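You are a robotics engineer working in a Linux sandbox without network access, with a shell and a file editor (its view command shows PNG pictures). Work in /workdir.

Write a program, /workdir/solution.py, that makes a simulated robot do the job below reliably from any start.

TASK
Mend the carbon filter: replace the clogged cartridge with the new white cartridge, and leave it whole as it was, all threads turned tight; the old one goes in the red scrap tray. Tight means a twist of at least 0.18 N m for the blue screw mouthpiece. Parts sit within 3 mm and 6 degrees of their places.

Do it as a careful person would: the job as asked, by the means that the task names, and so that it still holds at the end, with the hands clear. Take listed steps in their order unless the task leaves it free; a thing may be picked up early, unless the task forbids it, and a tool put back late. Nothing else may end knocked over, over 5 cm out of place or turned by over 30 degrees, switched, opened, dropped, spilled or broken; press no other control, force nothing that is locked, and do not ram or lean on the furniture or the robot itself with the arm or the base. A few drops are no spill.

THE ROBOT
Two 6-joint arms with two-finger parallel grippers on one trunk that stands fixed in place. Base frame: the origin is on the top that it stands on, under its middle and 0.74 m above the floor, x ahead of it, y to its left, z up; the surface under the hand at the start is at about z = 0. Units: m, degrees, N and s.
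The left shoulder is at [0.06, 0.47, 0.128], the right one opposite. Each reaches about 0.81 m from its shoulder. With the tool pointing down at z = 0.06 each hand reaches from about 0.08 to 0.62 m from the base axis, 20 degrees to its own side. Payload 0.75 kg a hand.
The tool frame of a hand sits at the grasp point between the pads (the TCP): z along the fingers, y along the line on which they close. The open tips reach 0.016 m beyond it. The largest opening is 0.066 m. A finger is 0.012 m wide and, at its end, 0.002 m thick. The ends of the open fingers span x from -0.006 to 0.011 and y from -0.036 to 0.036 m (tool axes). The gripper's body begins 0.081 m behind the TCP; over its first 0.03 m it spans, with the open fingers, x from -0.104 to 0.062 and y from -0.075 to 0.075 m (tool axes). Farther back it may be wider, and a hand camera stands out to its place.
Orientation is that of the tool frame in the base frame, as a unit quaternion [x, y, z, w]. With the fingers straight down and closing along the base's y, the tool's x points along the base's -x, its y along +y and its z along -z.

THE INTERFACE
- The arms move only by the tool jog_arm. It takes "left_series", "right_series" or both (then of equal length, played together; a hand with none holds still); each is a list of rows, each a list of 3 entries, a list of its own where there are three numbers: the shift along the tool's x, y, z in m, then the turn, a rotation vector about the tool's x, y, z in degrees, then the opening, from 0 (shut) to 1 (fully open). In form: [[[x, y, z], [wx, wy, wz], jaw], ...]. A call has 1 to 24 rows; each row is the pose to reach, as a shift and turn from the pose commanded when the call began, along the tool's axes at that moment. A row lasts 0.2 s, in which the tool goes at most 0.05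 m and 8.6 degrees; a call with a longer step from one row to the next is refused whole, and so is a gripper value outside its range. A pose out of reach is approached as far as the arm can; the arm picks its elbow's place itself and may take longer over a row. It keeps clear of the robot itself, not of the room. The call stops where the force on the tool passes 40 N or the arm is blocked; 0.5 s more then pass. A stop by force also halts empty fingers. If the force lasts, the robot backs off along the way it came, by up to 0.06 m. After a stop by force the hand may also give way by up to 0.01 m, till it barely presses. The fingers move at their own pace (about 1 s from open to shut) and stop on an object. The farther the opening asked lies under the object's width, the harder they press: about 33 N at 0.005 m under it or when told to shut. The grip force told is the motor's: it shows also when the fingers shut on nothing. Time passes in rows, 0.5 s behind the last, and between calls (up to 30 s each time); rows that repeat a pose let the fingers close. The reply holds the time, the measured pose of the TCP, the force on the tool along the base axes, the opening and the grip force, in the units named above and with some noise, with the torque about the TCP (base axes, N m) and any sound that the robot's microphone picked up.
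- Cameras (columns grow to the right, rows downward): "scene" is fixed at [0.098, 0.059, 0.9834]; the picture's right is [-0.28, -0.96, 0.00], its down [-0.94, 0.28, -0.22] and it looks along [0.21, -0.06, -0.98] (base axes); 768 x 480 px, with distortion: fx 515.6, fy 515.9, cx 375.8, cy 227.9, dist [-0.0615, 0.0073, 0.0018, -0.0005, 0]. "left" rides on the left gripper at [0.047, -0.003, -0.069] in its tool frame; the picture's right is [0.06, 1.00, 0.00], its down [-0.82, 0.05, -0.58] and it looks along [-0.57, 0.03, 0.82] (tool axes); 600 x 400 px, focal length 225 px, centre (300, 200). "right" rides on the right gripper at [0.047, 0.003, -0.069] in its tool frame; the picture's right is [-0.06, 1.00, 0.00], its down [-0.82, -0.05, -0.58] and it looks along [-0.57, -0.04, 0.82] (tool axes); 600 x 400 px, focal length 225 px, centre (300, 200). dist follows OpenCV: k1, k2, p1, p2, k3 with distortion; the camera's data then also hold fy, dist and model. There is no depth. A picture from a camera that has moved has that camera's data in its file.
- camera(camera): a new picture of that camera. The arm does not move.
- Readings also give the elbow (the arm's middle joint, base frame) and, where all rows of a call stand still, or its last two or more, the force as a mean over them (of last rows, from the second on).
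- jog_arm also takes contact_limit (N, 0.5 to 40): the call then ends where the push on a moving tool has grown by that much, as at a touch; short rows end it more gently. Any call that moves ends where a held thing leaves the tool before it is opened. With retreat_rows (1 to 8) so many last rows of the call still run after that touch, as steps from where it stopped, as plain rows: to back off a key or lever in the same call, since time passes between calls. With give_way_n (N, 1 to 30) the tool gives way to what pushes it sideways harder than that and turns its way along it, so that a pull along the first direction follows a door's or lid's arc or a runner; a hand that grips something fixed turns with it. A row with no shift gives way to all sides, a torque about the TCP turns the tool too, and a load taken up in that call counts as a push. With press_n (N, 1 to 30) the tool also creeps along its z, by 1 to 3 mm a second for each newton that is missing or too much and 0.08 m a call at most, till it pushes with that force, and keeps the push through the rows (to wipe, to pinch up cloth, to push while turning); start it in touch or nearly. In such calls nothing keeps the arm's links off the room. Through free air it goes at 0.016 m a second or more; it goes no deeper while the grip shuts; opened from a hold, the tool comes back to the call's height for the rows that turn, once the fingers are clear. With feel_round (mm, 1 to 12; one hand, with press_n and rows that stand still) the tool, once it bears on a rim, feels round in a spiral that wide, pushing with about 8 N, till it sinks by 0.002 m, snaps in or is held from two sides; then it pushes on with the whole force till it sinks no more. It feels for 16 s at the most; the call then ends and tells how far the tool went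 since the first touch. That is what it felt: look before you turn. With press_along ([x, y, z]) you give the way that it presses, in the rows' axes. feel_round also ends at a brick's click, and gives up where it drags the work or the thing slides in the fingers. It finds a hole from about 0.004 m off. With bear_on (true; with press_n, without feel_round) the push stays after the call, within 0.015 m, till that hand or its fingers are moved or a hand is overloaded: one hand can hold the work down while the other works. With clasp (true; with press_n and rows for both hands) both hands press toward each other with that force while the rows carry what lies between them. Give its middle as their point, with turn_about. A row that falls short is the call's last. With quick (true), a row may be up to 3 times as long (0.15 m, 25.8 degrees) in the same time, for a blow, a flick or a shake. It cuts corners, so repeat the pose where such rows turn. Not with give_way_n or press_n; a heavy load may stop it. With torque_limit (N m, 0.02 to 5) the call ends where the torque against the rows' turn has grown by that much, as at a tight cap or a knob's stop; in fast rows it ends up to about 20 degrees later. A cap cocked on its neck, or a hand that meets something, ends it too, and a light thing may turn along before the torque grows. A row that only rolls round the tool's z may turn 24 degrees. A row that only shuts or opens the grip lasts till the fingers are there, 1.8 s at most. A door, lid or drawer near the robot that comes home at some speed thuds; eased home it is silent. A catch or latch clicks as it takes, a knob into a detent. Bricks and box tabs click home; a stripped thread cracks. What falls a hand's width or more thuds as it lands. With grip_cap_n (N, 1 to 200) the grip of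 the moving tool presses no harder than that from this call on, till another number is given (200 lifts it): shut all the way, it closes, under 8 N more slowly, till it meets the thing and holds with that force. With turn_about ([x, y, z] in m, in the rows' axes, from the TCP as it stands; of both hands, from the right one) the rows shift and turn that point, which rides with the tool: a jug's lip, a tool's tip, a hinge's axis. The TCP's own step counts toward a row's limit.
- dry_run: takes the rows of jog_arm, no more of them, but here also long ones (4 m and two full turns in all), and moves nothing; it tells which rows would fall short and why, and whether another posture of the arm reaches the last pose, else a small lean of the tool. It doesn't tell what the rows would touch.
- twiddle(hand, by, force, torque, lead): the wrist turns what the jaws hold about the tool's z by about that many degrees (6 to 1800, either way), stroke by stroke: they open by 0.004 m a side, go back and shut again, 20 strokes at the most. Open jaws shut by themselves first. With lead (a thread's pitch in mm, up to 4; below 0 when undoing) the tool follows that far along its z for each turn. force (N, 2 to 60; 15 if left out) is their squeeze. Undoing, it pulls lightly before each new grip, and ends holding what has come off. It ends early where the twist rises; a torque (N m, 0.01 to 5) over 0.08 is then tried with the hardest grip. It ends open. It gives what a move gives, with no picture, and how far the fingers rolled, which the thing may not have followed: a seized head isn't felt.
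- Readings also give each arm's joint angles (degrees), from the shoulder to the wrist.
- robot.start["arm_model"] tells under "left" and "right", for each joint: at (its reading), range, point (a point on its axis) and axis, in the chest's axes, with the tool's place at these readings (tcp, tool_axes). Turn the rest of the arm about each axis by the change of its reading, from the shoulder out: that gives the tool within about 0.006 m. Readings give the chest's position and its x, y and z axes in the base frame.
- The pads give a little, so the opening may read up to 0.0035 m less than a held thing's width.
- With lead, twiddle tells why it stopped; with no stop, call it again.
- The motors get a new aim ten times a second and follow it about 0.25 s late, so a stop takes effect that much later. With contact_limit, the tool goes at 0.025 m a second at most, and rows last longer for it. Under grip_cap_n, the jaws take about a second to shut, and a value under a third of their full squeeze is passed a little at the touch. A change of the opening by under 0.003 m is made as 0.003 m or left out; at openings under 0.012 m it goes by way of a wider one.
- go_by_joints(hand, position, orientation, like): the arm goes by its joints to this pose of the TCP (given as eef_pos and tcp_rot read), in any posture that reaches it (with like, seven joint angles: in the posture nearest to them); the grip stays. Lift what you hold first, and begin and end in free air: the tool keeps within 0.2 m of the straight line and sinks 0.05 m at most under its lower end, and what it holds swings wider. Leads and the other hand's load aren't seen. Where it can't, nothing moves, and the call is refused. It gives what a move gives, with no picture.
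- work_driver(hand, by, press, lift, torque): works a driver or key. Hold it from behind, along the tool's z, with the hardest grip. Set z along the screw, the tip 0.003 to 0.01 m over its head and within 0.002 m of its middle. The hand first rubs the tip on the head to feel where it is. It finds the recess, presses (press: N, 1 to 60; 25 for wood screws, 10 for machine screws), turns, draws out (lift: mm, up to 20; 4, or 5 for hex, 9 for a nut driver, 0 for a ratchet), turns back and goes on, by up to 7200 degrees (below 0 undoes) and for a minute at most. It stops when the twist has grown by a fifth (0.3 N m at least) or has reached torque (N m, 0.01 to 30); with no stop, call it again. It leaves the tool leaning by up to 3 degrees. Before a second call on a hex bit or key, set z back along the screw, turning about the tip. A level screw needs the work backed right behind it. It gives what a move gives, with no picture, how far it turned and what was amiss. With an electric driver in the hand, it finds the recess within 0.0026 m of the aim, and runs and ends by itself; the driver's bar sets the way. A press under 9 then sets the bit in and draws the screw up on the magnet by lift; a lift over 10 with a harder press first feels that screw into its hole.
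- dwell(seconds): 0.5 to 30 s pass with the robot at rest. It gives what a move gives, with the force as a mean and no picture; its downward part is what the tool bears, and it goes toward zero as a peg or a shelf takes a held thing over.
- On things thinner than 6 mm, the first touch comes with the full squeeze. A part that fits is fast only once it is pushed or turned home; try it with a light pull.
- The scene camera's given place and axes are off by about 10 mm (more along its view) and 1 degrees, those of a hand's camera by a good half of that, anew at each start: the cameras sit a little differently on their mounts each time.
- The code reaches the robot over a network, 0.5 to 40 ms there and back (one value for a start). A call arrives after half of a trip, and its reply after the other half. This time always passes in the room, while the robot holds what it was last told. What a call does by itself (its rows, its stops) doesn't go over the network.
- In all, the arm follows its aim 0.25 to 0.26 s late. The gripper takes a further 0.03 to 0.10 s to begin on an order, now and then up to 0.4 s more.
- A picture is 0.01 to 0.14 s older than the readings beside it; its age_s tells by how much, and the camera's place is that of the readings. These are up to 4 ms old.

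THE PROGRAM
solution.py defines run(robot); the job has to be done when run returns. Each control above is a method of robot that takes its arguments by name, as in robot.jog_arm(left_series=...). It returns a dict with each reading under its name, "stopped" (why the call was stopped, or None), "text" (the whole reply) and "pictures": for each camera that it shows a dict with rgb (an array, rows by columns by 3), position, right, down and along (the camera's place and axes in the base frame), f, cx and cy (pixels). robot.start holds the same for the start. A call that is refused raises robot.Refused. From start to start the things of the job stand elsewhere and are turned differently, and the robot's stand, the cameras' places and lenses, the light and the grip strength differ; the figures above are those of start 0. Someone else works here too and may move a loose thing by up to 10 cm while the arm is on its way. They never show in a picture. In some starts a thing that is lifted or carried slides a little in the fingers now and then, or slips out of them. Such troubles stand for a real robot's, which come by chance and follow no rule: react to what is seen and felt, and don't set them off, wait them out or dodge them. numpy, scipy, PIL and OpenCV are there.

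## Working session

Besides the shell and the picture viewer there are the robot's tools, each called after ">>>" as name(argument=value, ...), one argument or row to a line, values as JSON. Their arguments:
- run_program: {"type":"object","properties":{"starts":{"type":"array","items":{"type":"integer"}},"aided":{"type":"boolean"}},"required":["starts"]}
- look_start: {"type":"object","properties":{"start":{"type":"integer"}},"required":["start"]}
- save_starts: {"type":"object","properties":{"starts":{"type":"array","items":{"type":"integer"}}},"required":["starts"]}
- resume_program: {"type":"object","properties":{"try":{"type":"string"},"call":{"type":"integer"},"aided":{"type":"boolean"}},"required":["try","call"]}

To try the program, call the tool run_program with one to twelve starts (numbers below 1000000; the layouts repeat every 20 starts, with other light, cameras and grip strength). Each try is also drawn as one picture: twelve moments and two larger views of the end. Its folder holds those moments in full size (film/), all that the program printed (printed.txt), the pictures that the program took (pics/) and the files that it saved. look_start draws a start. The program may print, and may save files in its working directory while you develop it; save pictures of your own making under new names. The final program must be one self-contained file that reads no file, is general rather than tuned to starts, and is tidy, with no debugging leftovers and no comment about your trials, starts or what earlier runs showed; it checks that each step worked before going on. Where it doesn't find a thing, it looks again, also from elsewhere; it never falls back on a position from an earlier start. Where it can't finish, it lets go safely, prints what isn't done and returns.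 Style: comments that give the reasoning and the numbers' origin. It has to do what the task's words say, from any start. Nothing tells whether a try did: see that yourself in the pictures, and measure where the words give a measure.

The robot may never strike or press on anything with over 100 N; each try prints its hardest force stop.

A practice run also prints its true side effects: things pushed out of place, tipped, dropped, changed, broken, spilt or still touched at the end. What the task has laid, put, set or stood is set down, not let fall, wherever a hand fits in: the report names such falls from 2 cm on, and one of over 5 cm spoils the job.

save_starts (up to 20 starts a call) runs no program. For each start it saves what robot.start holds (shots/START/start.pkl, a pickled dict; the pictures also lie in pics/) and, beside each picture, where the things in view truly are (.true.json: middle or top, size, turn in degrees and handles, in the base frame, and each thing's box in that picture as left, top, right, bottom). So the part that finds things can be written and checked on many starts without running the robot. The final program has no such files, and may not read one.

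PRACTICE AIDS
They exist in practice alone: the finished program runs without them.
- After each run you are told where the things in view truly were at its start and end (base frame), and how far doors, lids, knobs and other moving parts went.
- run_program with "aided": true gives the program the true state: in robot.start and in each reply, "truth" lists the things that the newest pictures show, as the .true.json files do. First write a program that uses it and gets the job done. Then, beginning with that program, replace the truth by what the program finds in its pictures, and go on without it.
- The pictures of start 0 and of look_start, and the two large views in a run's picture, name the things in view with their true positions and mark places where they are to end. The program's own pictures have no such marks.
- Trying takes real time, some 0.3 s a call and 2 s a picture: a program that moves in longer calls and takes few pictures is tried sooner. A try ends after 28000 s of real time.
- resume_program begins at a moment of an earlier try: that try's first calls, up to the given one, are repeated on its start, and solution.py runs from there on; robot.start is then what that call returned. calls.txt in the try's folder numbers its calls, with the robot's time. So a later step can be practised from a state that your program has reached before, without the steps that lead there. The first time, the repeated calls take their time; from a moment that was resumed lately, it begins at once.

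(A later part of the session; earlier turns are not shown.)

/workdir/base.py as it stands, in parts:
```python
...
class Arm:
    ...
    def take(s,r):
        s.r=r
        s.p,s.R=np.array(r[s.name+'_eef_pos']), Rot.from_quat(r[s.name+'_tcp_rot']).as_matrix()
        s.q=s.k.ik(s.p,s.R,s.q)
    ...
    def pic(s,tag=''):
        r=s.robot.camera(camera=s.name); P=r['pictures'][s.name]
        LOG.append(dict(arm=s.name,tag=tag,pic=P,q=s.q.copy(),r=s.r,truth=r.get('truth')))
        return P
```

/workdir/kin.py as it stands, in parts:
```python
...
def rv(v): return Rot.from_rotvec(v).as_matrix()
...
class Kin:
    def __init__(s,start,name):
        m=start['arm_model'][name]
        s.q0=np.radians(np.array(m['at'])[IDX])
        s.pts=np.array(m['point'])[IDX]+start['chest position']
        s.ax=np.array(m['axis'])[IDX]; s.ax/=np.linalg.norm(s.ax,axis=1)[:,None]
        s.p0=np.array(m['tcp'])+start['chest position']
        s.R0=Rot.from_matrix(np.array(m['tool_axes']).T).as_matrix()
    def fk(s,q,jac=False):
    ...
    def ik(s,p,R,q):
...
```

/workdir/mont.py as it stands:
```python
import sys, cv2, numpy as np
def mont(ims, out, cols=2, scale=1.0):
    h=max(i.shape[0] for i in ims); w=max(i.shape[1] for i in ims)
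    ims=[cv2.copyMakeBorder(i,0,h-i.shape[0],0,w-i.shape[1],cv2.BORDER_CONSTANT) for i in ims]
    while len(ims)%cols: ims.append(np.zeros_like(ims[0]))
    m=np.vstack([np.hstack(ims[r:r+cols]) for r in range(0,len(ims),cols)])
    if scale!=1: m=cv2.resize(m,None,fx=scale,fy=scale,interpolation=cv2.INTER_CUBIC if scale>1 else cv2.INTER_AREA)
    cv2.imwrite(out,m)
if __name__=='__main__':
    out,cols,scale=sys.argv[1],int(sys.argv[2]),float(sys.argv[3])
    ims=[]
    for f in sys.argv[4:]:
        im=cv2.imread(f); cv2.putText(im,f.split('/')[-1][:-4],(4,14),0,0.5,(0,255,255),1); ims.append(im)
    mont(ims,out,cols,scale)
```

View /workdir/v/m.png

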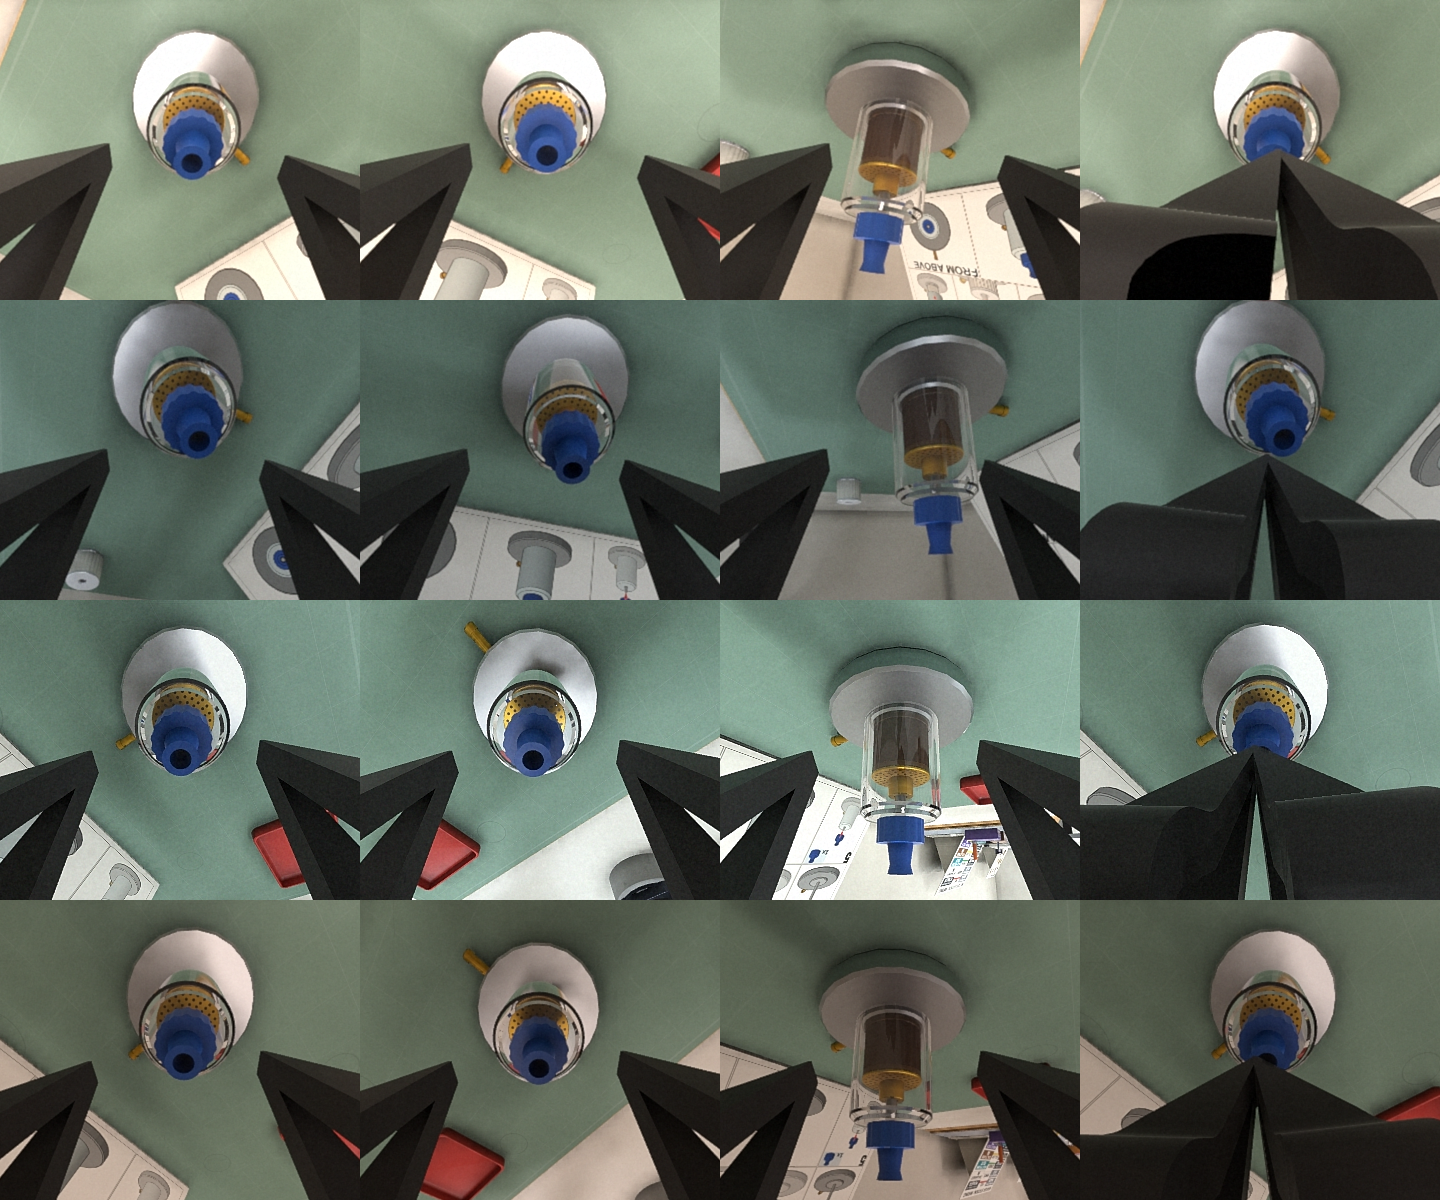

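```bash
cd /workdir; cat > vis.py <<'EOF'
import cv2
from scipy.optimize import least_squares
class View:
    def __init__(s,pic):
        s.rgb=pic['rgb'].astype(np.float32)
        s.p=np.array(pic['position'],float)
        s.R=Rot.from_matrix(np.array([pic['right'],pic['down'],pic['along']],float).T).as_matrix()
        s.f=pic['f']; s.c=np.array([pic['cx'],pic['cy']],float)-0.5
        r,g,b=cv2.split(cv2.GaussianBlur(s.rgb,(0,0),0.7)); t=r+g+b+30
        s.green=(g-r)/t; s.blue=(b-r)/t; s.lum=np.log(t); s.yellow=-s.blue
    def px(s,P):
        Q=(np.asarray(P)-s.p)@s.R
        return s.c+s.f*Q[...,:2]/Q[...,2:]
    def ray(s,uv):
        uv=np.asarray(uv,float)
        d=np.concatenate([(uv-s.c)/s.f,np.ones(uv.shape[:-1]+(1,))],-1)@s.R.T
        return d/np.linalg.norm(d,axis=-1,keepdims=True)
    def on_plane(s,uv,z):
        d=s.ray(uv); return s.p+d*((z-s.p[2])/d[...,2:])
def sample(img,uv):
    uv=np.asarray(uv,np.float32); sh=uv.shape[:-1]; uv=uv.reshape(-1,sh[-1],2)
    return cv2.remap(img,uv[...,0],uv[...,1],cv2.INTER_LINEAR,borderMode=cv2.BORDER_REPLICATE).reshape(sh+img.shape[2:])
def ring(c,r,n=72,axis=(0,0,1.)):
    a=np.linspace(0,2*np.pi,n,endpoint=False); z=np.array(axis)/np.linalg.norm(axis)
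    x=np.cross([0,1,0],z); x/=np.linalg.norm(x); y=np.cross(z,x)
    return np.asarray(c)+r*(np.outer(np.cos(a),x)+np.outer(np.sin(a),y))
def normals(uv):
    t=np.roll(uv,-1,0)-np.roll(uv,1,0); n=np.c_[t[:,1],-t[:,0]]; n/=np.linalg.norm(n,axis=1)[:,None]
    return n*np.sign(np.sum(n*(uv-uv.mean(0))))
def edges(img,uv,n,reach):
    t=np.arange(-reach-1,reach+1.01,0.5); tan=np.c_[-n[:,1],n[:,0]]
    P=uv[:,None]+t[None,:,None]*n[:,None]
    prof=sum(sample(img,P+k*tan[:,None]) for k in (-1,0,1))/3
    g=prof[:,4:]-prof[:,:-4]; t=t[2:-2]
    k=np.clip(g.argmax(1),1,len(t)-2); i=np.arange(len(k))
    a,b,c=g[i,k-1],g[i,k],g[i,k+1]
    off=t[k]+0.5*np.clip(0.5*(a-c)/np.minimum(a-2*b+c,-1e-9),-1,1)
    E=uv+off[:,None]*n
    h,w=img.shape
    ok=(b>=a)&(b>=c)&(E[:,0]>2)&(E[:,0]<w-3)&(E[:,1]>2)&(E[:,1]<h-3)
    return E,np.where(ok,b,0)
def seek(v,img,c,r,reach,cap,scales=(1,),axis=(0,0,1.),n=48):
    uv=v.px(ring(c,r,n,axis)); nn=normals(uv); m=v.px(c)
    d=np.arange(-reach,reach+.1,1.0); G=np.stack(np.meshgrid(d,d),-1).reshape(-1,1,2)
    best=(-9,)
    for k in scales:
        P=m+(uv-m)*k+G
        sc=np.clip((sample(img,P+1.5*nn)-sample(img,P-1.5*nn))/cap,-0.3,1).mean(1)
        i=sc.argmax()
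        if sc[i]>best[0]: best=(sc[i],m+G[i,0],k)
    sc,m,k=best; ray=v.ray(m); depth=(c-v.p)@v.R[:,2]/k
    return v.p+ray*depth/(ray@v.R[:,2]),sc
def circle_res(v,E,c,r,axis=(0,0,1.)):
    axis=np.asarray(axis)
    def f(E):
        d=v.ray(E); P=v.p+d*(((c-v.p)@axis)/(d@axis))[:,None]
        return np.linalg.norm(P-c,axis=1)-r
    f0=f(E); g=np.hypot(f(E+[.1,0])-f0,f(E+[0,.1])-f0)*10
    return f0/g
def fit_circle(v,img,c,r,least,axis=(0,0,1.),n=72,reaches=(5,3,2)):
    for reach in reaches:
        uv=v.px(ring(c,r,n,axis)); E,g=edges(img,uv,normals(uv),reach); E=E[g>least]
        if len(E)<8: return c,E
        c=least_squares(lambda x:circle_res(v,E,x,r,axis),c,loss='cauchy',f_scale=0.5,x_scale=0.001).x
    return c,E[np.abs(circle_res(v,E,c,r,axis))<1]
EOF
cat > ana1.py <<'EOF'
import pickle,sys
exec(open('kin.py').read()); exec(open('vis.py').read())
from mont import mont
np.set_printoptions(suppress=True,linewidth=200)
ims=[];OUT={}
for s in (0,1,4,14):
    st,L=pickle.load(open(f'runs/005_start{s}/log.pkl','rb'))
    c=np.array([t for t in st['truth'] if t['name']=='glass filter dome'][0]['centre'])
    OUT[s]=[]
    for k,l in enumerate(L):
        v=View(l['pic'])
        f0=np.r_[c[:2],0.026]; t0=np.r_[c[:2],0.139]
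        f1,sc=seek(v,v.green,f0,0.055,35,0.04,(0.94,0.97,1,1.03,1.06))
        f2,E=fit_circle(v,v.green,f1,0.055,0.02)
        img=v.lum*(cv2.erode(v.blue,np.ones((3,3)))>0.05)
        t1,sc2=seek(v,np.log(v.rgb[...,2]+10)+np.minimum(cv2.GaussianBlur(v.blue,(0,0),3),0.15)*5,t0,0.0042,45,0.5,(0.9,1,1.1))
        t2,E2=fit_circle(v,np.log(cv2.GaussianBlur(v.rgb[...,2],(0,0),0.7)+10),t1,0.0042,0.15,n=36,reaches=(3,2))
        OUT[s].append(dict(E=E,E2=E2,v=v,l=l,f=f2,t=t2))
        if s==1: print(k,l['tag'],round(sc,2),len(E),((f2-f0)*1000).round(1),round(sc2,2),len(E2),((t2-t0)*1000).round(1))
        if k in (0,2,19,23):
            im=cv2.resize(l['pic']['rgb'][:,:,::-1],None,fx=2,fy=2)
            for e in np.r_[E,E2]: cv2.circle(im,tuple(((e+.5)*2-.5).round().astype(int)),1,(0,0,255),-1)
            ims.append(im[:440,400:800])
mont(ims,'v/m.png',4,0.9)
pickle.dump({s:[{k:x for k,x in o.items() if k!='v'} for o in O] for s,O in OUT.items()},open('ana1.pkl','wb'))
EOF
python3 ana1.py
```

```text
0 mid 0.53 44 [-9.8 17.1 -1.8] 0.96 36 [ 1.  17.9  7.5]
1 roll 0.45 41 [-11.9  18.5  -3. ] 1.0 36 [-0.8 17.   5. ]
2 roll 0.51 49 [-14.6  18.7  -3. ] 1.0 36 [-2.2 16.   3.2]
3 roll 0.54 38 [-9.9 17.  -2.9] 0.95 36 [ 1.1 18.   7.4]
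4 roll 0.56 44 [-8.8 14.8  0.6] 0.91 36 [ 3.6 17.1  8.9]
5 roll 0.59 42 [-8.8 12.5 -0.8] 0.93 36 [ 6.5 14.3 10.5]
6 roll 0.51 40 [-9.8 17.3 -1.5] 0.94 36 [ 1.  18.1  7.6]
7 j0+1 0.55 42 [-9.9 16.9 -2.2] 0.94 36 [ 1.  17.8  7.8]
8 j0-1 0.51 40 [-10.2  17.2  -2.5] 0.95 36 [ 1.  18.   7.5]
9 j1+1 0.49 44 [-9.2 16.8 -1.1] 0.9 36 [ 1.5 17.8  8. ]
10 j1-1 0.49 43 [-10.   16.8  -1.8] 0.96 36 [ 0.8 17.9  7.6]
11 j2+1 0.54 44 [-10.   16.8  -1.5] 0.94 36 [ 1.  17.6  7.7]
12 j2-1 0.51 41 [-10.1  16.9  -2.4] 0.98 36 [ 0.9 17.9  7.6]
13 j3+1 0.51 37 [-9.7 16.9 -1.5] 0.92 36 [ 0.9 17.6  7.2]
14 j3-1 0.55 42 [-10.4  16.8  -2.5] 0.93 36 [ 0.7 17.7  7.9]
15 j4+1 0.52 42 [-10.2  16.9  -2.6] 0.94 36 [ 1.  18.   7.7]
16 j4-1 0.52 38 [-10.2  16.7  -2.7] 0.94 36 [ 0.7 17.7  7.7]
17 j5+1 0.51 41 [-10.3  17.   -2.9] 0.94 36 [ 1.  18.   7.6]
18 j5-1 0.5 41 [-10.   16.7  -2.6] 0.95 36 [ 0.8 17.7  7.6]
19 shift 0.42 18 [-10.    9.7   6.1] 0.86 36 [ 3.7 16.7 14.6]
20 shift 0.53 48 [-8.8 20.3 -6.9] 0.6 16 [ 18.7   8.7 -36. ]
21 shift 0.62 44 [-8.3 16.2 -0.2] 1.0 36 [ 2.7 17.8  2.7]
22 shift 0.41 30 [-9.4 17.8 -3.6] 0.78 36 [ 0.5 15.  10.8]
23 tilt 0.33 19 [-9.3 15.7 -5.8] 0.87 36 [ 1.6 18.5  3.1]
24 tilt 0.41 22 [ -3.8  16.1 -10.7] 1.0 36 [ 11.8  12.7 -11.1]
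25 tilt 0.35 29 [ 16.4  15.9 -13.9] 0.28 7 [-106.1  214.7   -4.6]
26 tilt 0.63 51 [-8.5 17.7 -0.7] 0.99 36 [ 2.4 17.4 10.1]
27 half 0.52 41 [-9.9 16.9 -1.8] 0.97 36 [ 1.  17.9  7.7]
28 shut 0.53 39 [-10.   17.3  -2.4] 0.91 36 [ 0.8 18.1  7.4]
```

View /workdir/v/m.png

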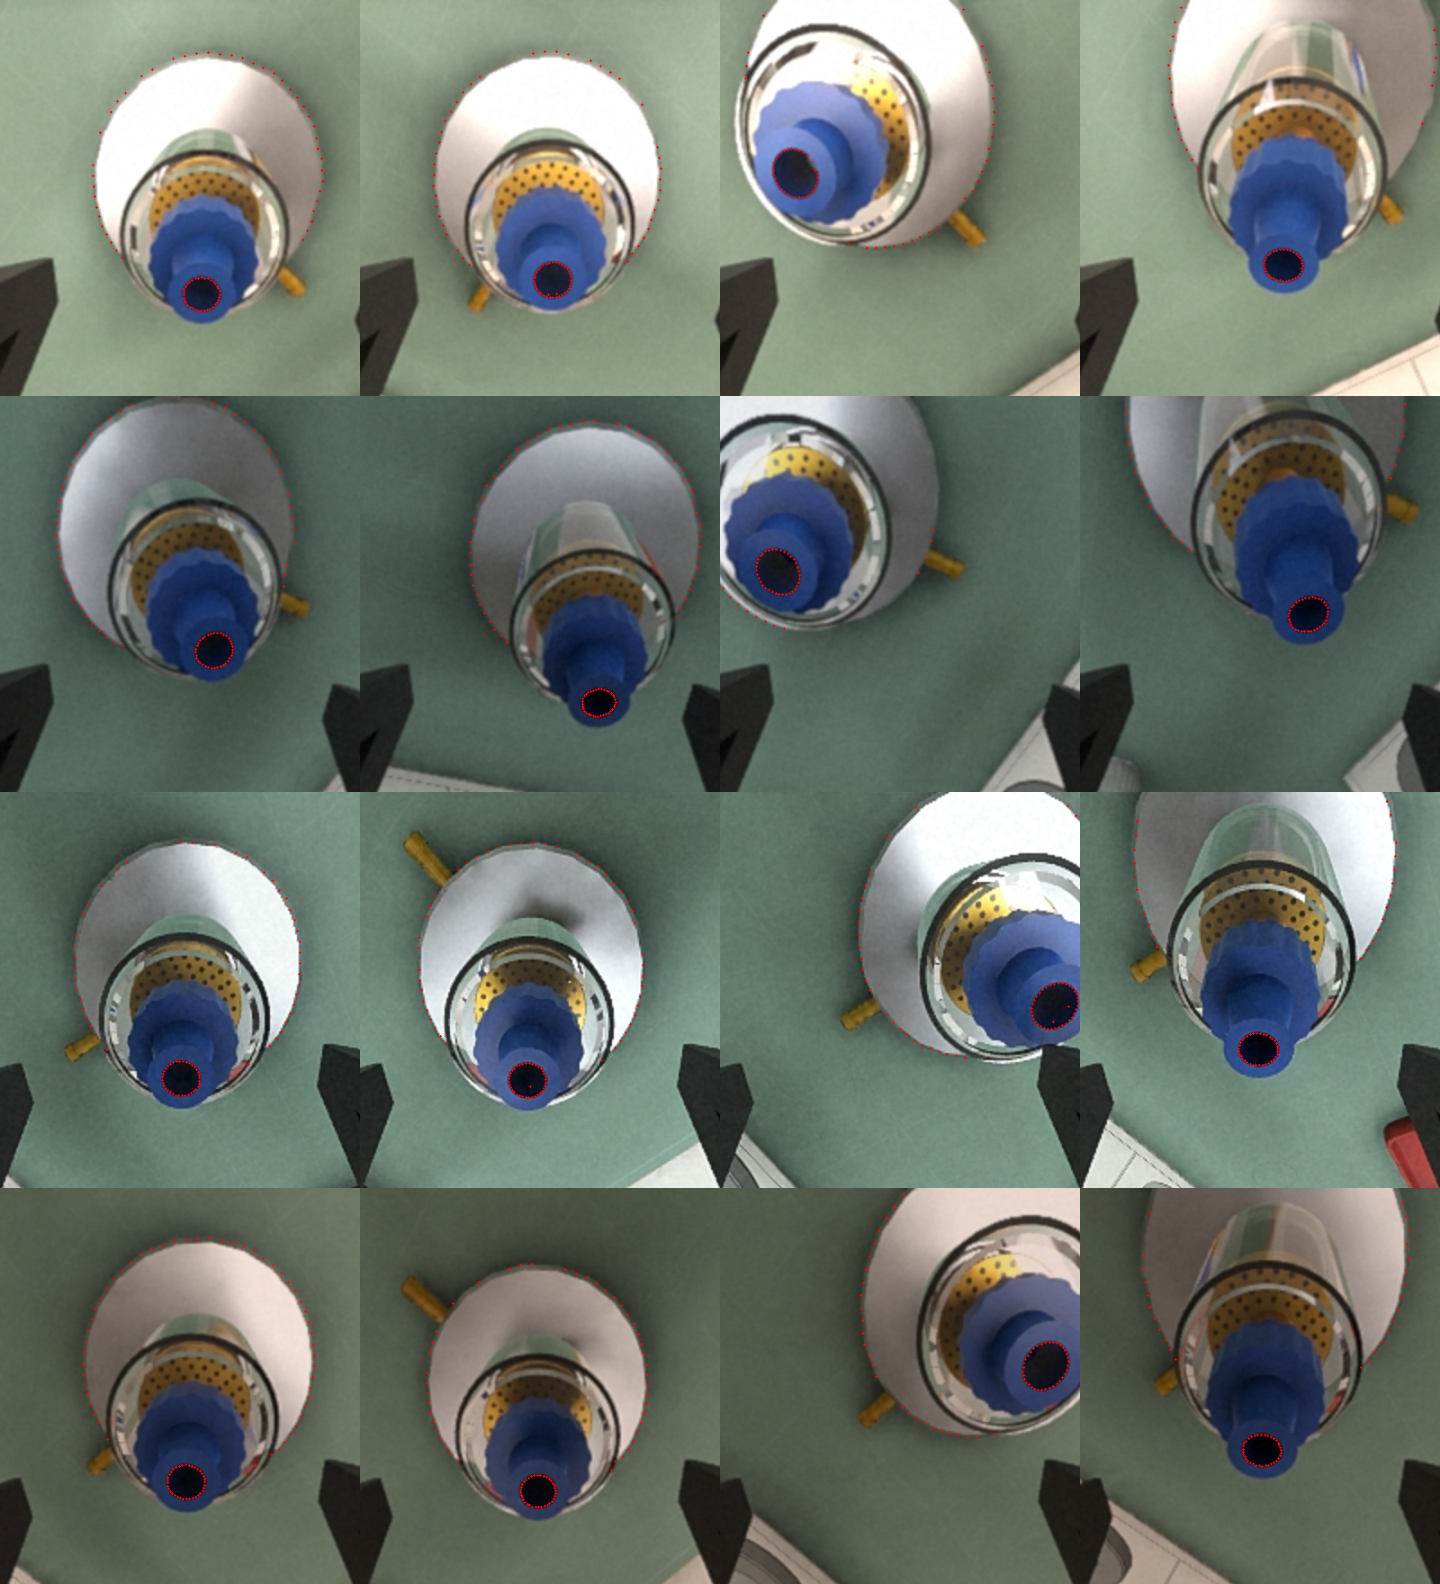

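```bash
cd /workdir; cat > ana2.py <<'EOF'
import pickle,sys
exec(open('kin.py').read()); exec(open('vis.py').read())
np.set_printoptions(suppress=True,linewidth=200)
OUT=pickle.load(open('ana1.pkl','rb'))
class V(View):
    def __init__(s,p,R): s.p=p; s.R=R; s.f=225.4; s.c=np.array([299.5,199.5])
for s,O in OUT.items():
    st,L=pickle.load(open(f'runs/005_start{s}/log.pkl','rb'))
    c=np.array([t for t in st['truth'] if t['name']=='glass filter dome'][0]['centre'])
    arm=O[0]['l']['arm']; k=Kin(st,arm)
    Ms=[];ts=[]
    for o in O:
        v=View(o['l']['pic']); p,R=k.fk(o['l']['q']); o['vp'],o['vR']=v.p,v.R
        Ms.append(R.T@v.R); ts.append(R.T@(v.p-p))
    M=Rot.from_matrix(Ms).mean().as_matrix(); t=np.mean(ts,0)
    print(s,arm,'mount',t.round(5),np.std(ts,0).round(5),M.T.round(4).tolist())
    for o in O:
        R=o['vR']@M.T; o['q']=k.ik(o['vp']-R@t,R,o['l']['q'])
    O=[o for o in O if len(o['E2'])>30]
    def cam(x,o):
        q=o['q']+np.radians(x[:6])
        p,R=k.fk(q); p=p+[0,0,x[15]/1000]
        return V(p+R@(t+x[6:9]/1000),R@rv(np.radians(x[9:12]))@M)
    def res(x,per=False):
        r=[]
        for o in O:
            v=cam(x,o)
            r.append((circle_res(v,o['E'],np.r_[c[:2],0.0255],0.055+x[12]/1000),circle_res(v,o['E2'],np.r_[c[:2],0.139],0.0042+x[13]/1000)))
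        if per: return r
        return np.r_[np.concatenate([np.r_[a,b] for a,b in r]),x[:6]/4,x[6:9]/4,x[9:12]/1,x[12:15],x[15]/5]
    x=least_squares(res,np.zeros(16),loss='soft_l1',f_scale=0.5).x
    print(' dq',x[:6].round(2),'mount t',x[6:9].round(1),'r',x[9:12].round(2),'radii',x[12:14].round(2),'dz',x[15].round(1))
    print(' rms',[(o['l']['tag'],round(a.std(),2),round(np.sqrt((b**2).mean()),2)) for o,(a,b) in zip(O,res(x,True))])
EOF
python3 ana2.py | sed 's/np.float64//g'
```

```text
0 left mount [ 0.04679 -0.00338 -0.06836] [0.00028 0.00026 0.00016] [[0.0593, 0.9982, 0.0011], [-0.8163, 0.0491, -0.5755], [-0.5746, 0.0332, 0.8178]]
 dq [-1.4   0.05 -0.25  2.97  1.26  4.22] mount t [-4.8 -5.3  6.5] r [ 0.58 -0.72 -0.01] radii [-0.52  0.38] dz 1.4
 rms [('mid', (0.4), (0.53)), ('roll', (0.48), (0.52)), ('roll', (0.65), (0.22)), ('roll', (0.65), (0.84)), ('roll', (0.53), (0.13)), ('roll', (0.61), (1.13)), ('roll', (0.41), (0.17)), ('j0+1', (0.34), (0.13)), ('j0-1', (0.33), (0.27)), ('j1+1', (0.41), (0.41)), ('j1-1', (0.42), (0.79)), ('j2+1', (0.42), (0.34)), ('j2-1', (0.43), (0.31)), ('j3+1', (0.47), (0.35)), ('j3-1', (0.39), (0.17)), ('j4+1', (0.34), (0.31)), ('j4-1', (0.42), (0.23)), ('j5+1', (0.35), (0.14)), ('j5-1', (0.36), (0.33)), ('shift', (0.4), (0.38)), ('shift', (0.68), (0.75)), ('shift', (0.4), (0.78)), ('shift', (1.21), (1.16)), ('tilt', (0.72), (0.74)), ('tilt', (0.52), (0.9)), ('tilt', (0.36), (0.59)), ('half', (0.36), (0.19))]
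1 left mount [ 0.04769 -0.00296 -0.06832] [0.00021 0.00028 0.0002 ] [[0.0612, 0.9981, 0.0006], [-0.8172, 0.0504, -0.5741], [-0.573, 0.0346, 0.8188]]
 dq [ 3.13  0.62 -0.24 -5.47 -2.85 -1.2 ] mount t [ 0.6 -1.8 -2.4] r [ 0.38 -0.65  0.14] radii [-0.56  0.4 ] dz -0.2
 rms [('mid', (0.46), (0.2)), ('roll', (0.53), (0.27)), ('roll', (0.69), (0.28)), ('roll', (0.54), (0.4)), ('roll', (0.51), (0.16)), ('roll', (0.44), (0.34)), ('roll', (0.47), (0.43)), ('j0+1', (0.52), (0.19)), ('j0-1', (0.53), (0.46)), ('j1+1', (0.42), (0.3)), ('j1-1', (0.61), (0.23)), ('j2+1', (0.48), (0.23)), ('j2-1', (0.52), (0.43)), ('j3+1', (0.44), (0.31)), ('j3-1', (0.67), (0.43)), ('j4+1', (0.45), (0.47)), ('j4-1', (0.61), (0.22)), ('j5+1', (0.46), (0.33)), ('j5-1', (0.44), (0.37)), ('shift', (2.84), (0.82)), ('shift', (0.53), (0.57)), ('shift', (0.64), (0.87)), ('tilt', (0.49), (0.09)), ('tilt', (0.83), (0.81)), ('tilt', (0.65), (0.28)), ('half', (0.47), (0.21)), ('shut', (0.41), (0.29))]
4 right mount [ 0.04672  0.00352 -0.0692 ] [0.00033 0.00024 0.00019] [[-0.0591, 0.9982, 0.0001], [-0.8167, -0.0483, -0.5751], [-0.5741, -0.0341, 0.8181]]
 dq [ 0.09  0.34 -4.12 -1.06  4.49 -1.15] mount t [-5.1  2.1 -8.9] r [ 0.55 -0.57 -0.14] radii [-1.48  0.47] dz -31.1
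 rms [('mid', (0.84), (0.43)), ('roll', (0.57), (0.43)), ('roll', (0.72), (0.53)), ('roll', (0.39), (0.23)), ('roll', (1.02), (0.46)), ('roll', (0.38), (0.55)), ('roll', (0.88), (0.3)), ('j0+1', (1.21), (0.13)), ('j0-1', (0.8), (0.57)), ('j1+1', (0.51), (0.11)), ('j1-1', (0.85), (0.54)), ('j2+1', (0.9), (0.24)), ('j2-1', (1.1), (0.25)), ('j3+1', (1.02), (0.46)), ('j3-1', (1.06), (0.33)), ('j4+1', (0.43), (0.08)), ('j4-1', (0.87), (0.53)), ('j5+1', (1.24), (0.54)), ('j5-1', (0.89), (0.36)), ('shift', (1.14), (2.24)), ('shift', (0.96), (0.78)), ('shift', (1.6), (6.03)), ('shift', (1.61), (1.98)), ('tilt', (0.92), (0.41)), ('tilt', (0.9), (1.55)), ('tilt', (1.02), (71.15)), ('tilt', (0.5), (0.9)), ('half', (0.87), (0.45))]
14 right mount [ 0.04784  0.00264 -0.06933] [0.0003  0.00039 0.00021] [[-0.0605, 0.9982, 0.0006], [-0.8176, -0.0492, -0.5737], [-0.5726, -0.0352, 0.8191]]
 dq [ 1.16  1.   -4.02 -3.46  3.83  0.2 ] mount t [-2.9  1.3 -3.7] r [-0.03 -0.21 -0.05] radii [-1.45  0.3 ] dz -23.9
 rms [('mid', (0.81), (0.21)), ('roll', (0.54), (0.1)), ('roll', (0.69), (0.21)), ('roll', (0.68), (0.57)), ('roll', (0.47), (0.24)), ('roll', (0.37), (0.41)), ('roll', (0.64), (0.79)), ('j0+1', (0.65), (0.25)), ('j0-1', (0.5), (0.3)), ('j1+1', (0.78), (0.44)), ('j1-1', (0.46), (1.08)), ('j2+1', (0.59), (0.26)), ('j2-1', (0.66), (0.14)), ('j3+1', (0.56), (0.15)), ('j3-1', (0.49), (0.18)), ('j4+1', (0.51), (0.36)), ('j4-1', (0.61), (0.25)), ('j5+1', (0.48), (0.37)), ('j5-1', (0.7), (0.25)), ('shift', (0.7), (1.49)), ('shift', (0.65), (0.67)), ('shift', (0.76), (3.1)), ('shift', (1.79), (2.0)), ('tilt', (1.12), (1.04)), ('tilt', (0.52), (1.22)), ('tilt', (0.33), (69.97)), ('tilt', (0.51), (0.35)), ('half', (0.49), (0.43))]
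```

```bash
cd /workdir; python3 -c "
import pickle, numpy as np, cv2
from mont import mont
ims=[]
for s in (0,4):
    st,L=pickle.load(open(f'runs/005_start{s}/log.pkl','rb'))
    im=L[22]['pic']['rgb'][110:290,140:460,::-1].astype(float); im=(255*(im/255)**0.55).astype(np.uint8)
    ims.append(cv2.resize(im,None,fx=4,fy=4,interpolation=cv2.INTER_CUBIC)); print(L[22]['r'][L[22]['arm']+'_grip_width'],L[27]['r'][L[22]['arm']+'_grip_width'],L[28]['r'][L[22]['arm']+'_grip_width'],L[28]['r'][L[22]['arm']+'_grasp_force'])
mont(ims,'v/m.png',1)
"
```

```text
0.066 0.033 0.0 25.4
0.066 0.033 0.0 26.2
```

View /workdir/v/m.png

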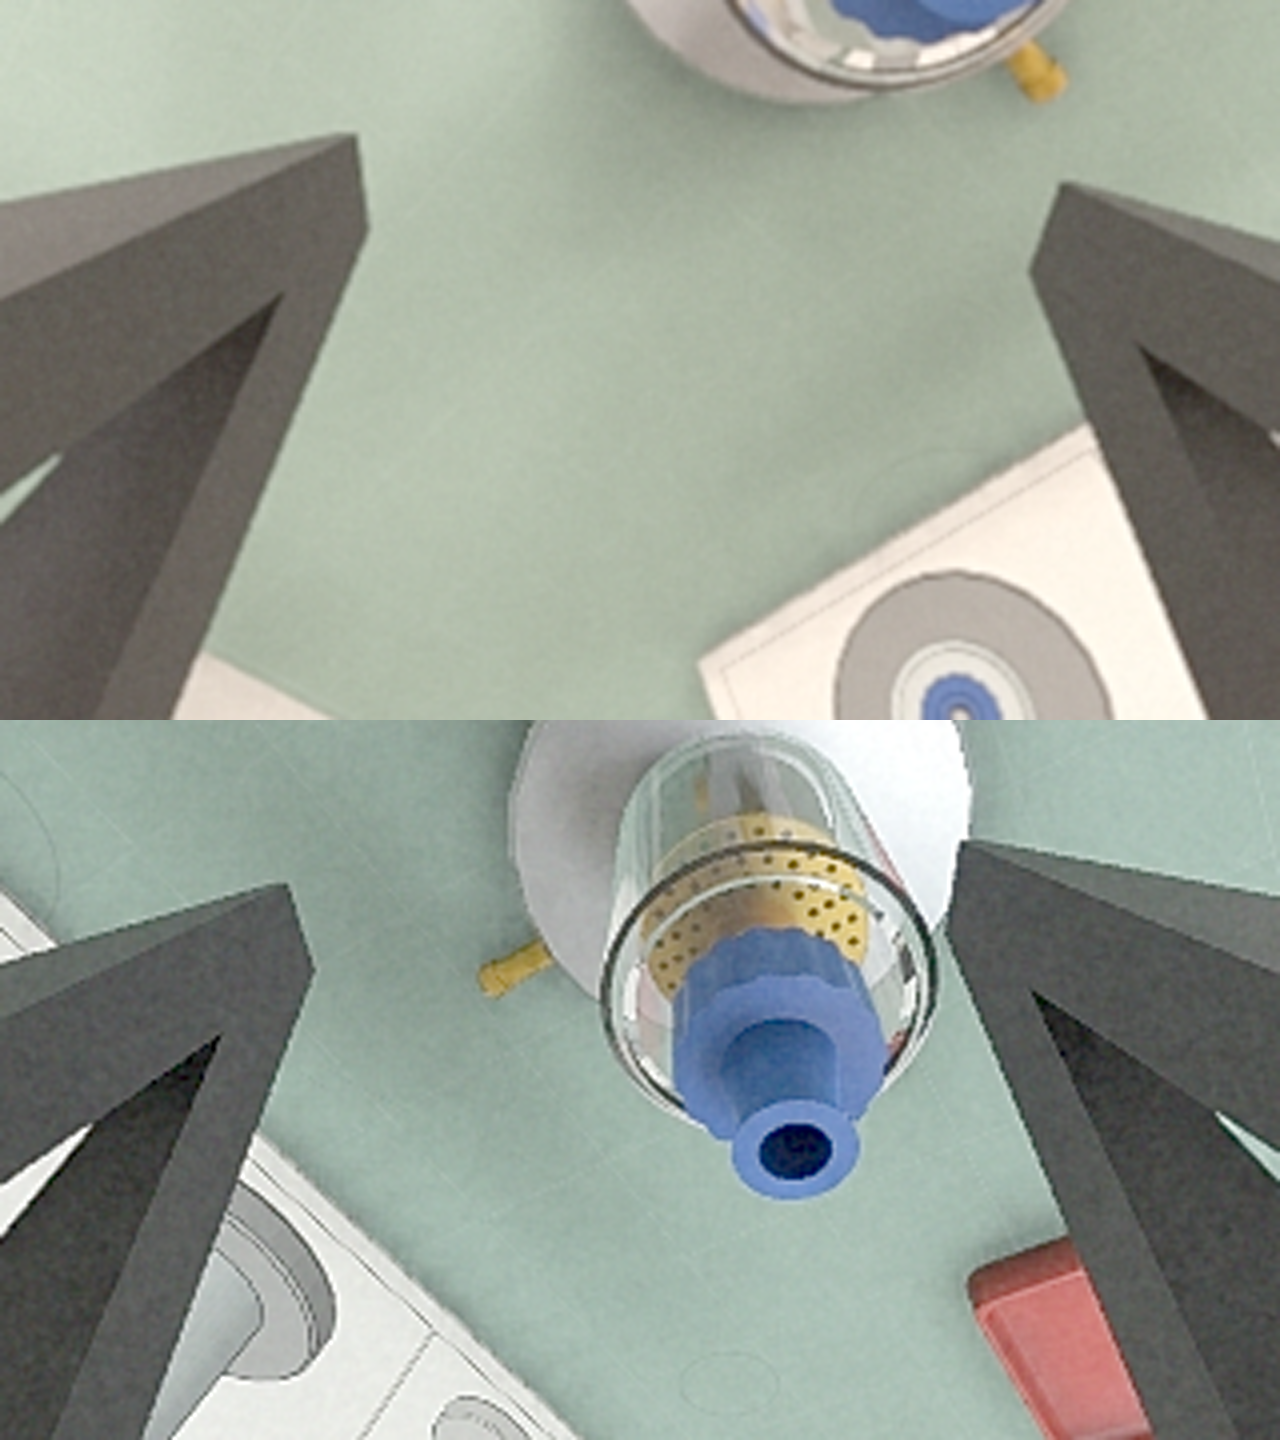

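```bash
cd /workdir; cat > ana3.py <<'EOF'
import pickle,sys
exec(open('kin.py').read()); exec(open('vis.py').read())
from mont import mont
np.set_printoptions(suppress=True,linewidth=200)
class V(View):
    def __init__(s,p,R): s.p=p; s.R=R; s.f=225.4; s.c=np.array([299.5,199.5])
def mount(st,arm):
    v=View(st['pictures'][arm]); p=np.array(st[arm+'_eef_pos']); R=Rot.from_quat(st[arm+'_tcp_rot']).as_matrix()
    return v,R.T@(v.p-p),R.T@v.R
st=pickle.load(open('shots/0/start.pkl','rb'))
_,t,M=mount(st,'left'); v=V(t+[-0.0048,-0.0053,0.0065],M)
def back(uv,y):
    d=v.ray(np.array(uv,float)/4+[140,110]-0.4); return v.p+d*(y-v.p[1])/d[1]
print(back((355,133),-.033),back((369,230),-.033),back((175,718),-.033),back((0,205),-.045))
print(back((1063,183),.033),back((1030,270),.033),back((1207,718),.033),back((1278,254),.045))
# lines per picture
def segs(T):
    # T: tipA(x,z) tipB(x,z) innerfar x (at z=-.025), outer near y, outer far x (y=.05,z=-.01)
    A=[T[0],.033,T[1]];B=[T[2],.033,T[3]];C=[T[4],.033,-.025];D=[T[0],T[5],T[1]];E=[T[6],.05,-.015]
    S=np.array([[E,D],[A,B],[B,C]])
    return np.r_[S,S[:,::-1]*[1,-1,1]]
def outline(v,S,n=10):
    uv=v.px(S); f=np.linspace(.12,.88,n)[None,:,None]
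    P=uv[:,:1]*(1-f)+uv[:,1:]*f; d=uv[:,1]-uv[:,0]; N=np.c_[-d[:,1],d[:,0]]; N/=np.linalg.norm(N,axis=1)[:,None]
    return P,N
T=np.array([.007,.016,-.005,.016,-.017,.035,.018])
D=[]
for s in range(20):
    st=pickle.load(open(f'shots/{s}/start.pkl','rb'))
    for arm in ('left','right'):
        v,t,M=mount(st,arm); D.append(dict(v=v,t=t,M=M,s=s,arm=arm))
def camv(d,x): return V(d['t']+x[:3]/1000,rv(np.radians(x[3:]))@d['M'])
def lres(v,S,E,idx):
    uv=v.px(S); dd=uv[:,1]-uv[:,0]; N=np.c_[-dd[:,1],dd[:,0]]; N/=np.linalg.norm(N,axis=1)[:,None]
    return np.sum((E-uv[idx,0])*N[idx],1)
for it in range(3):
    S=segs(T)
    for d in D:
        if it==0:
            best=(-9,)
            for dz in range(-10,11,2):
                x=np.array([0,0,dz,0,0,0.]); P,N=outline(camv(d,x),S); N=np.repeat(N,10,0);P=P.reshape(-1,2)
                g=np.arange(-26,27,1.); G=np.stack(np.meshgrid(g,g),-1).reshape(-1,1,2)
                sc=np.clip((sample(d['v'].lum,P+G+3*N)-sample(d['v'].lum,P+G-3*N))/.4,-.3,1).mean(1); i=sc.argmax()
                if sc[i]>best[0]: best=(sc[i],P+G[i],N)
            d['sc'],P,N=best; d['x']=np.zeros(6)
        for reach in ((8,4) if it==0 else (4,2)):
            if it>0 or reach==4:
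                P,N=outline(camv(d,d['x']),S); N=np.repeat(N,10,0);P=P.reshape(-1,2)
            E,g=edges(d['v'].lum,P,N,reach); idx=np.repeat(np.arange(6),10); ok=g>0.1; d['E'],d['idx']=E[ok],idx[ok]
            d['x']=least_squares(lambda x:np.r_[lres(camv(d,x),S,d['E'],d['idx']),x[:3]/10,x[3:]/1.5],d['x'],loss='soft_l1',f_scale=.5).x
    def res(z):
        S=segs(z[:7]/1000); X=z[7:].reshape(-1,6)
        return np.concatenate([np.r_[lres(camv(d,x),S,d['E'],d['idx']),x[:3]/10,x[3:]/1.5] for d,x in zip(D,X)])
    z=least_squares(res,np.r_[T*1000,np.concatenate([d['x'] for d in D])],loss='soft_l1',f_scale=.5,max_nfev=12).x
    T=z[:7]/1000
    for d,x in zip(D,z[7:].reshape(-1,6)): d['x']=x
    print(T.round(5),np.median(np.abs(res(z))))
X=np.array([d['x'] for d in D]); print(X.mean(0).round(2),X.std(0).round(2))
for d in D:
    if d['s'] in (0,1,4,14) or d['sc']<0.7: print(d['s'],d['arm'],round(d['sc'],2),d['x'].round(2),lres(camv(d,d['x']),segs(T),d['E'],d['idx']).std().round(2),len(d['E']))
EOF
python3 ana3.py; sed -i "s/O=\[o for o in O if len(o\['E2'\])>30\]/O=[o for i,o in enumerate(O) if len(o['E2'])>30 and i!=25 and len(o['E'])>30]/" ana2.py; python3 ana2.py | sed 's/np.float64//g' | grep -v mount\ \\[
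```

```text
[ 0.01074894 -0.033       0.0172856 ] [ 0.00063648 -0.033       0.01783041] [-0.00622582 -0.033      -0.03090929] [ 0.01735373 -0.045      -0.0133123 ]
[0.00981866 0.033      0.01727263] [0.00020429 0.033      0.01770322] [-0.0102508   0.033      -0.02557622] [0.01062836 0.045      0.00313944]
[ 0.01042  0.01856 -0.00147  0.01763 -0.01419  0.02853  0.01843] 0.17879708802709438
[ 0.01304  0.01739  0.00143  0.01754 -0.01013  0.03013  0.0185 ] 0.16763568900241116
[ 0.01195  0.01449  0.00154  0.01453 -0.00879  0.03198  0.01684] 0.1565268941039213
[ 0.07 -0.09 -2.18  0.06  0.93  0.04] [3.03 5.6  5.6  2.64 2.44 1.83]
0 left 0.64 [-2.71 -5.01  3.54  0.37 -0.64 -0.43] 0.12 39
0 right 0.51 [ 4.51 -5.55  2.61 -4.79 -0.59 -3.01] 0.5 50
1 left 0.64 [ 5.04 12.48 -3.3   7.34 -2.24  3.55] 0.87 59
1 right 0.62 [-4.82  4.05 -9.17  1.48  3.76  2.77] 0.72 47
2 left 0.61 [ 1.49 -7.08 -4.45 -3.29 -0.47 -1.78] 0.18 50
2 right 0.59 [-0.39  2.23  5.06  1.53 -0.36  1.14] 0.21 40
3 left 0.6 [-1.85  1.18 -5.23  0.11 -0.41 -0.44] 0.21 39
3 right 0.56 [-1.38  8.28  9.44  2.28 -0.37  1.58] 0.3 42
4 left 0.57 [ 0.18 -0.56 -4.93  0.68  6.06 -0.  ] 0.2 42
4 right 0.67 [-1.96  1.5  -0.23  0.49 -0.83  0.44] 0.19 44
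5 left 0.58 [ 2.27  1.1   1.35 -2.57 -0.25 -0.99] 0.39 41
5 right 0.57 [ 2.38 -1.68  3.46 -0.15  0.15  0.38] 0.19 42
6 left 0.56 [-2.68 -0.89 -8.03  1.25  5.28  0.01] 0.21 41
6 right 0.56 [-0.6   2.29 -9.54 -0.18  5.14 -0.29] 0.2 40
7 left 0.61 [-4.67  2.2   3.44  0.08 -0.4  -0.18] 0.15 41
8 left 0.56 [ 5.3   7.33 -4.12  3.86 -0.81  3.5 ] 0.37 50
8 right 0.59 [  5.54  -3.08 -10.28  -4.24  -0.86  -2.44] 0.41 50
9 left 0.68 [-2.79 -7.28 -3.25 -2.43 -0.03 -1.67] 0.21 44
9 right 0.61 [-0.67  2.97 -2.44  0.79  4.21  2.56] 0.65 43
10 left 0.62 [ 4.32 -9.59 -8.45 -1.92  2.45 -4.01] 0.71 37
10 right 0.54 [-2.09  3.51 -5.74  0.71  3.31  2.59] 1.19 34
11 left 0.54 [ 2.51 -7.97 -5.76 -3.29  0.16 -2.21] 0.28 50
11 right 0.58 [ 0.45 12.01  5.94  1.59 -0.7   1.85] 0.37 46
12 left 0.52 [ -1.64  -6.02 -14.1   -0.23   0.72  -2.58] 0.63 41
12 right 0.62 [  4.56 -11.23   2.63  -4.51  -1.61  -3.  ] 0.54 53
13 left 0.58 [-0.12  3.96  2.32  3.5  -0.4   2.15] 0.4 50
13 right 0.58 [  0.67   0.03 -10.76   0.34   5.9    0.77] 1.01 41
14 left 0.55 [ 2.5   8.75 -7.71  3.99 -0.14  1.3 ] 0.32 46
14 right 0.57 [ 1.16  2.42  3.15 -0.1  -1.09  0.11] 0.24 39
15 left 0.68 [-2.59 -9.46  2.38 -3.55 -0.53 -2.11] 0.78 54
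15 right 0.53 [-1.89 -1.52 -9.55 -0.21  5.52  0.03] 0.2 40
16 left 0.56 [-0.93  0.1   0.1   0.22  5.43  0.46] 0.23 41
16 right 0.55 [-3.21  1.41 -9.66 -0.81  4.45  0.32] 0.19 39
17 right 0.51 [ 4.25  3.8   5.92  0.14 -1.13 -0.11] 0.23 42
18 left 0.68 [-4.03 -2.34  1.38  0.01  0.32 -0.07] 0.18 40
18 right 0.57 [ 2.87 -3.36  1.94  0.07 -1.38  0.31] 0.14 42
19 left 0.65 [ 0.32  3.35 -3.09 -0.08  0.1   0.28] 0.15 41
19 right 0.58 [ 2.51 -6.87 -3.46 -4.5  -0.27 -2.25] 0.48 50
 dq [-1.4  -0.02 -0.96  3.02  1.94  4.02] mount t [-4.7 -5.5  1.9] r [ 0.51 -0.68 -0.01] radii [-0.34  0.4 ] dz -7.0
 rms [('mid', (0.37), (0.49)), ('roll', (0.4), (0.52)), ('roll', (0.52), (0.19)), ('roll', (0.61), (0.82)), ('roll', (0.47), (0.08)), ('roll', (0.75), (1.02)), ('roll', (0.4), (0.11)), ('j0+1', (0.35), (0.15)), ('j0-1', (0.34), (0.37)), ('j1+1', (0.42), (0.48)), ('j1-1', (0.49), (0.95)), ('j2+1', (0.42), (0.36)), ('j2-1', (0.42), (0.23)), ('j3+1', (0.5), (0.43)), ('j3-1', (0.41), (0.25)), ('j4+1', (0.34), (0.33)), ('j4-1', (0.38), (0.1)), ('j5+1', (0.35), (0.16)), ('j5-1', (0.33), (0.26)), ('shift', (0.5), (0.33)), ('shift', (0.27), (0.56)), ('tilt', (0.35), (0.58)), ('half', (0.34), (0.2))]
 dq [ 3.22  0.69 -0.08 -5.64 -3.03 -0.59] mount t [ 1.3 -1.7 -2.4] r [ 0.46 -0.78  0.1 ] radii [-0.34  0.44] dz 2.0
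 rms [('mid', (0.47), (0.15)), ('roll', (0.53), (0.16)), ('roll', (0.57), (0.29)), ('roll', (0.55), (0.41)), ('roll', (0.49), (0.19)), ('roll', (0.43), (0.25)), ('roll', (0.46), (0.41)), ('j0+1', (0.53), (0.19)), ('j0-1', (0.53), (0.38)), ('j1+1', (0.42), (0.26)), ('j1-1', (0.63), (0.23)), ('j2+1', (0.5), (0.31)), ('j2-1', (0.52), (0.32)), ('j3+1', (0.44), (0.34)), ('j3-1', (0.69), (0.53)), ('j4+1', (0.46), (0.37)), ('j4-1', (0.63), (0.27)), ('j5+1', (0.46), (0.24)), ('j5-1', (0.45), (0.4)), ('shift', (0.57), (0.3)), ('tilt', (0.5), (0.29)), ('half', (0.47), (0.14)), ('shut', (0.41), (0.24))]
 dq [ 0.09  0.55  0.32 -1.01  0.09 -1.45] mount t [-4.7  2.4  2. ] r [ 0.59 -0.47 -0.16] radii [-0.87  0.52] dz 6.2
 rms [('mid', (0.45), (0.36)), ('roll', (0.62), (0.16)), ('roll', (0.41), (0.39)), ('roll', (0.61), (0.2)), ('roll', (0.44), (0.56)), ('roll', (0.72), (0.43)), ('roll', (0.52), (0.36)), ('j0+1', (0.6), (0.15)), ('j0-1', (0.41), (0.24)), ('j1+1', (0.8), (0.19)), ('j1-1', (0.51), (0.14)), ('j2+1', (0.47), (0.19)), ('j2-1', (0.45), (0.3)), ('j3+1', (0.61), (0.12)), ('j3-1', (0.59), (0.31)), ('j4+1', (0.73), (0.28)), ('j4-1', (0.36), (0.31)), ('j5+1', (0.7), (0.46)), ('j5-1', (0.46), (0.34)), ('shift', (1.06), (1.1)), ('shift', (0.78), (0.62)), ('shift', (0.47), (0.32)), ('shift', (1.03), (0.39)), ('tilt', (0.32), (0.11)), ('half', (0.52), (0.13))]
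 dq [ 1.24  1.28 -0.13 -3.5  -0.21 -0.28] mount t [-2.   1.3  4.4] r [-0.05 -0.26 -0.08] radii [-0.75  0.37] dz 8.7
 rms [('mid', (0.47), (0.21)), ('roll', (0.51), (0.22)), ('roll', (0.54), (0.27)), ('roll', (0.53), (0.4)), ('roll', (0.4), (0.13)), ('roll', (0.46), (0.42)), ('roll', (0.57), (0.78)), ('j0+1', (0.42), (0.38)), ('j0-1', (0.38), (0.1)), ('j1+1', (0.31), (0.12)), ('j1-1', (0.43), (0.37)), ('j2+1', (0.41), (0.12)), ('j2-1', (0.37), (0.1)), ('j3+1', (0.39), (0.19)), ('j3-1', (0.32), (0.12)), ('j4+1', (0.39), (0.28)), ('j4-1', (0.35), (0.29)), ('j5+1', (0.35), (0.14)), ('j5-1', (0.43), (0.16)), ('shift', (0.48), (0.26)), ('shift', (0.54), (0.56)), ('shift', (0.78), (0.54)), ('tilt', (0.45), (0.4)), ('half', (0.4), (0.37))]
```

```bash
cd /workdir; sed -i 's/^T=np.array.*/T=np.array([.0103,.0173,.0004,.0177,-.008,.034,.0185])/' ana3.py; cat >> ana3.py <<'EOF'
ims=[]
for d in D[:12]:
    im=cv2.resize(d['v'].rgb[:,:,::-1].astype(np.uint8),None,fx=1.5,fy=1.5)
    for e in d['E']: cv2.circle(im,tuple(((e+.5)*1.5-.5).round().astype(int)),1,(0,0,255),-1)
    for a,b in camv(d,d['x']).px(segs(T)): cv2.line(im,tuple(((a+.5)*1.5-.5).round().astype(int)),tuple(((b+.5)*1.5-.5).round().astype(int)),(0,255,255))
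    ims.append(im[170:460,200:700])
mont(ims,'v/m.png',3)
EOF
python3 ana3.py
```

```text
[ 0.01074894 -0.033       0.0172856 ] [ 0.00063648 -0.033       0.01783041] [-0.00622582 -0.033      -0.03090929] [ 0.01735373 -0.045      -0.0133123 ]
[0.00981866 0.033      0.01727263] [0.00020429 0.033      0.01770322] [-0.0102508   0.033      -0.02557622] [0.01062836 0.045      0.00313944]
[ 0.01315  0.01988  0.00226  0.01978 -0.00462  0.03087  0.01972] 0.14249992184618776
[ 0.01065  0.02856 -0.00019  0.02866 -0.00945  0.031    0.01939] 0.1250955809094041
[ 0.01039  0.03257 -0.00016  0.03265 -0.01018  0.0319   0.02071] 0.1394392961703994
[ 0.09 -0.1  16.31  0.09  0.08 -0.07] [3.65 2.2  4.95 0.91 0.48 0.44]
0 left 1.0 [-4.27 -2.68 21.2   1.61 -0.61  0.08] 0.25 60
0 right 0.9 [ 1.39  2.82 20.11 -0.95  0.34 -0.49] 0.23 60
1 left 0.96 [ 0.81 -1.33 13.42  1.08 -0.27 -0.2 ] 0.26 60
1 right 0.98 [ 1.13 -1.8  11.82 -0.47 -0.28 -0.39] 0.14 60
4 left 0.77 [ 5.84 -0.55 17.21  0.67  0.86  0.05] 0.12 60
4 right 1.0 [-3.63  0.05 17.54 -0.24 -0.72  0.14] 0.17 60
10 left 0.65 [ 9.23 -1.88 11.35  0.53  0.27  0.01] 0.37 60
12 left 0.65 [-1.99 -0.22  0.77  2.92  0.76 -1.36] 0.6 37
14 left 0.92 [ 0.38  0.91 10.1   0.44  0.14 -0.65] 0.24 58
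14 right 0.98 [-1.48  1.1  20.43 -0.78 -0.28 -0.2 ] 0.19 57
```

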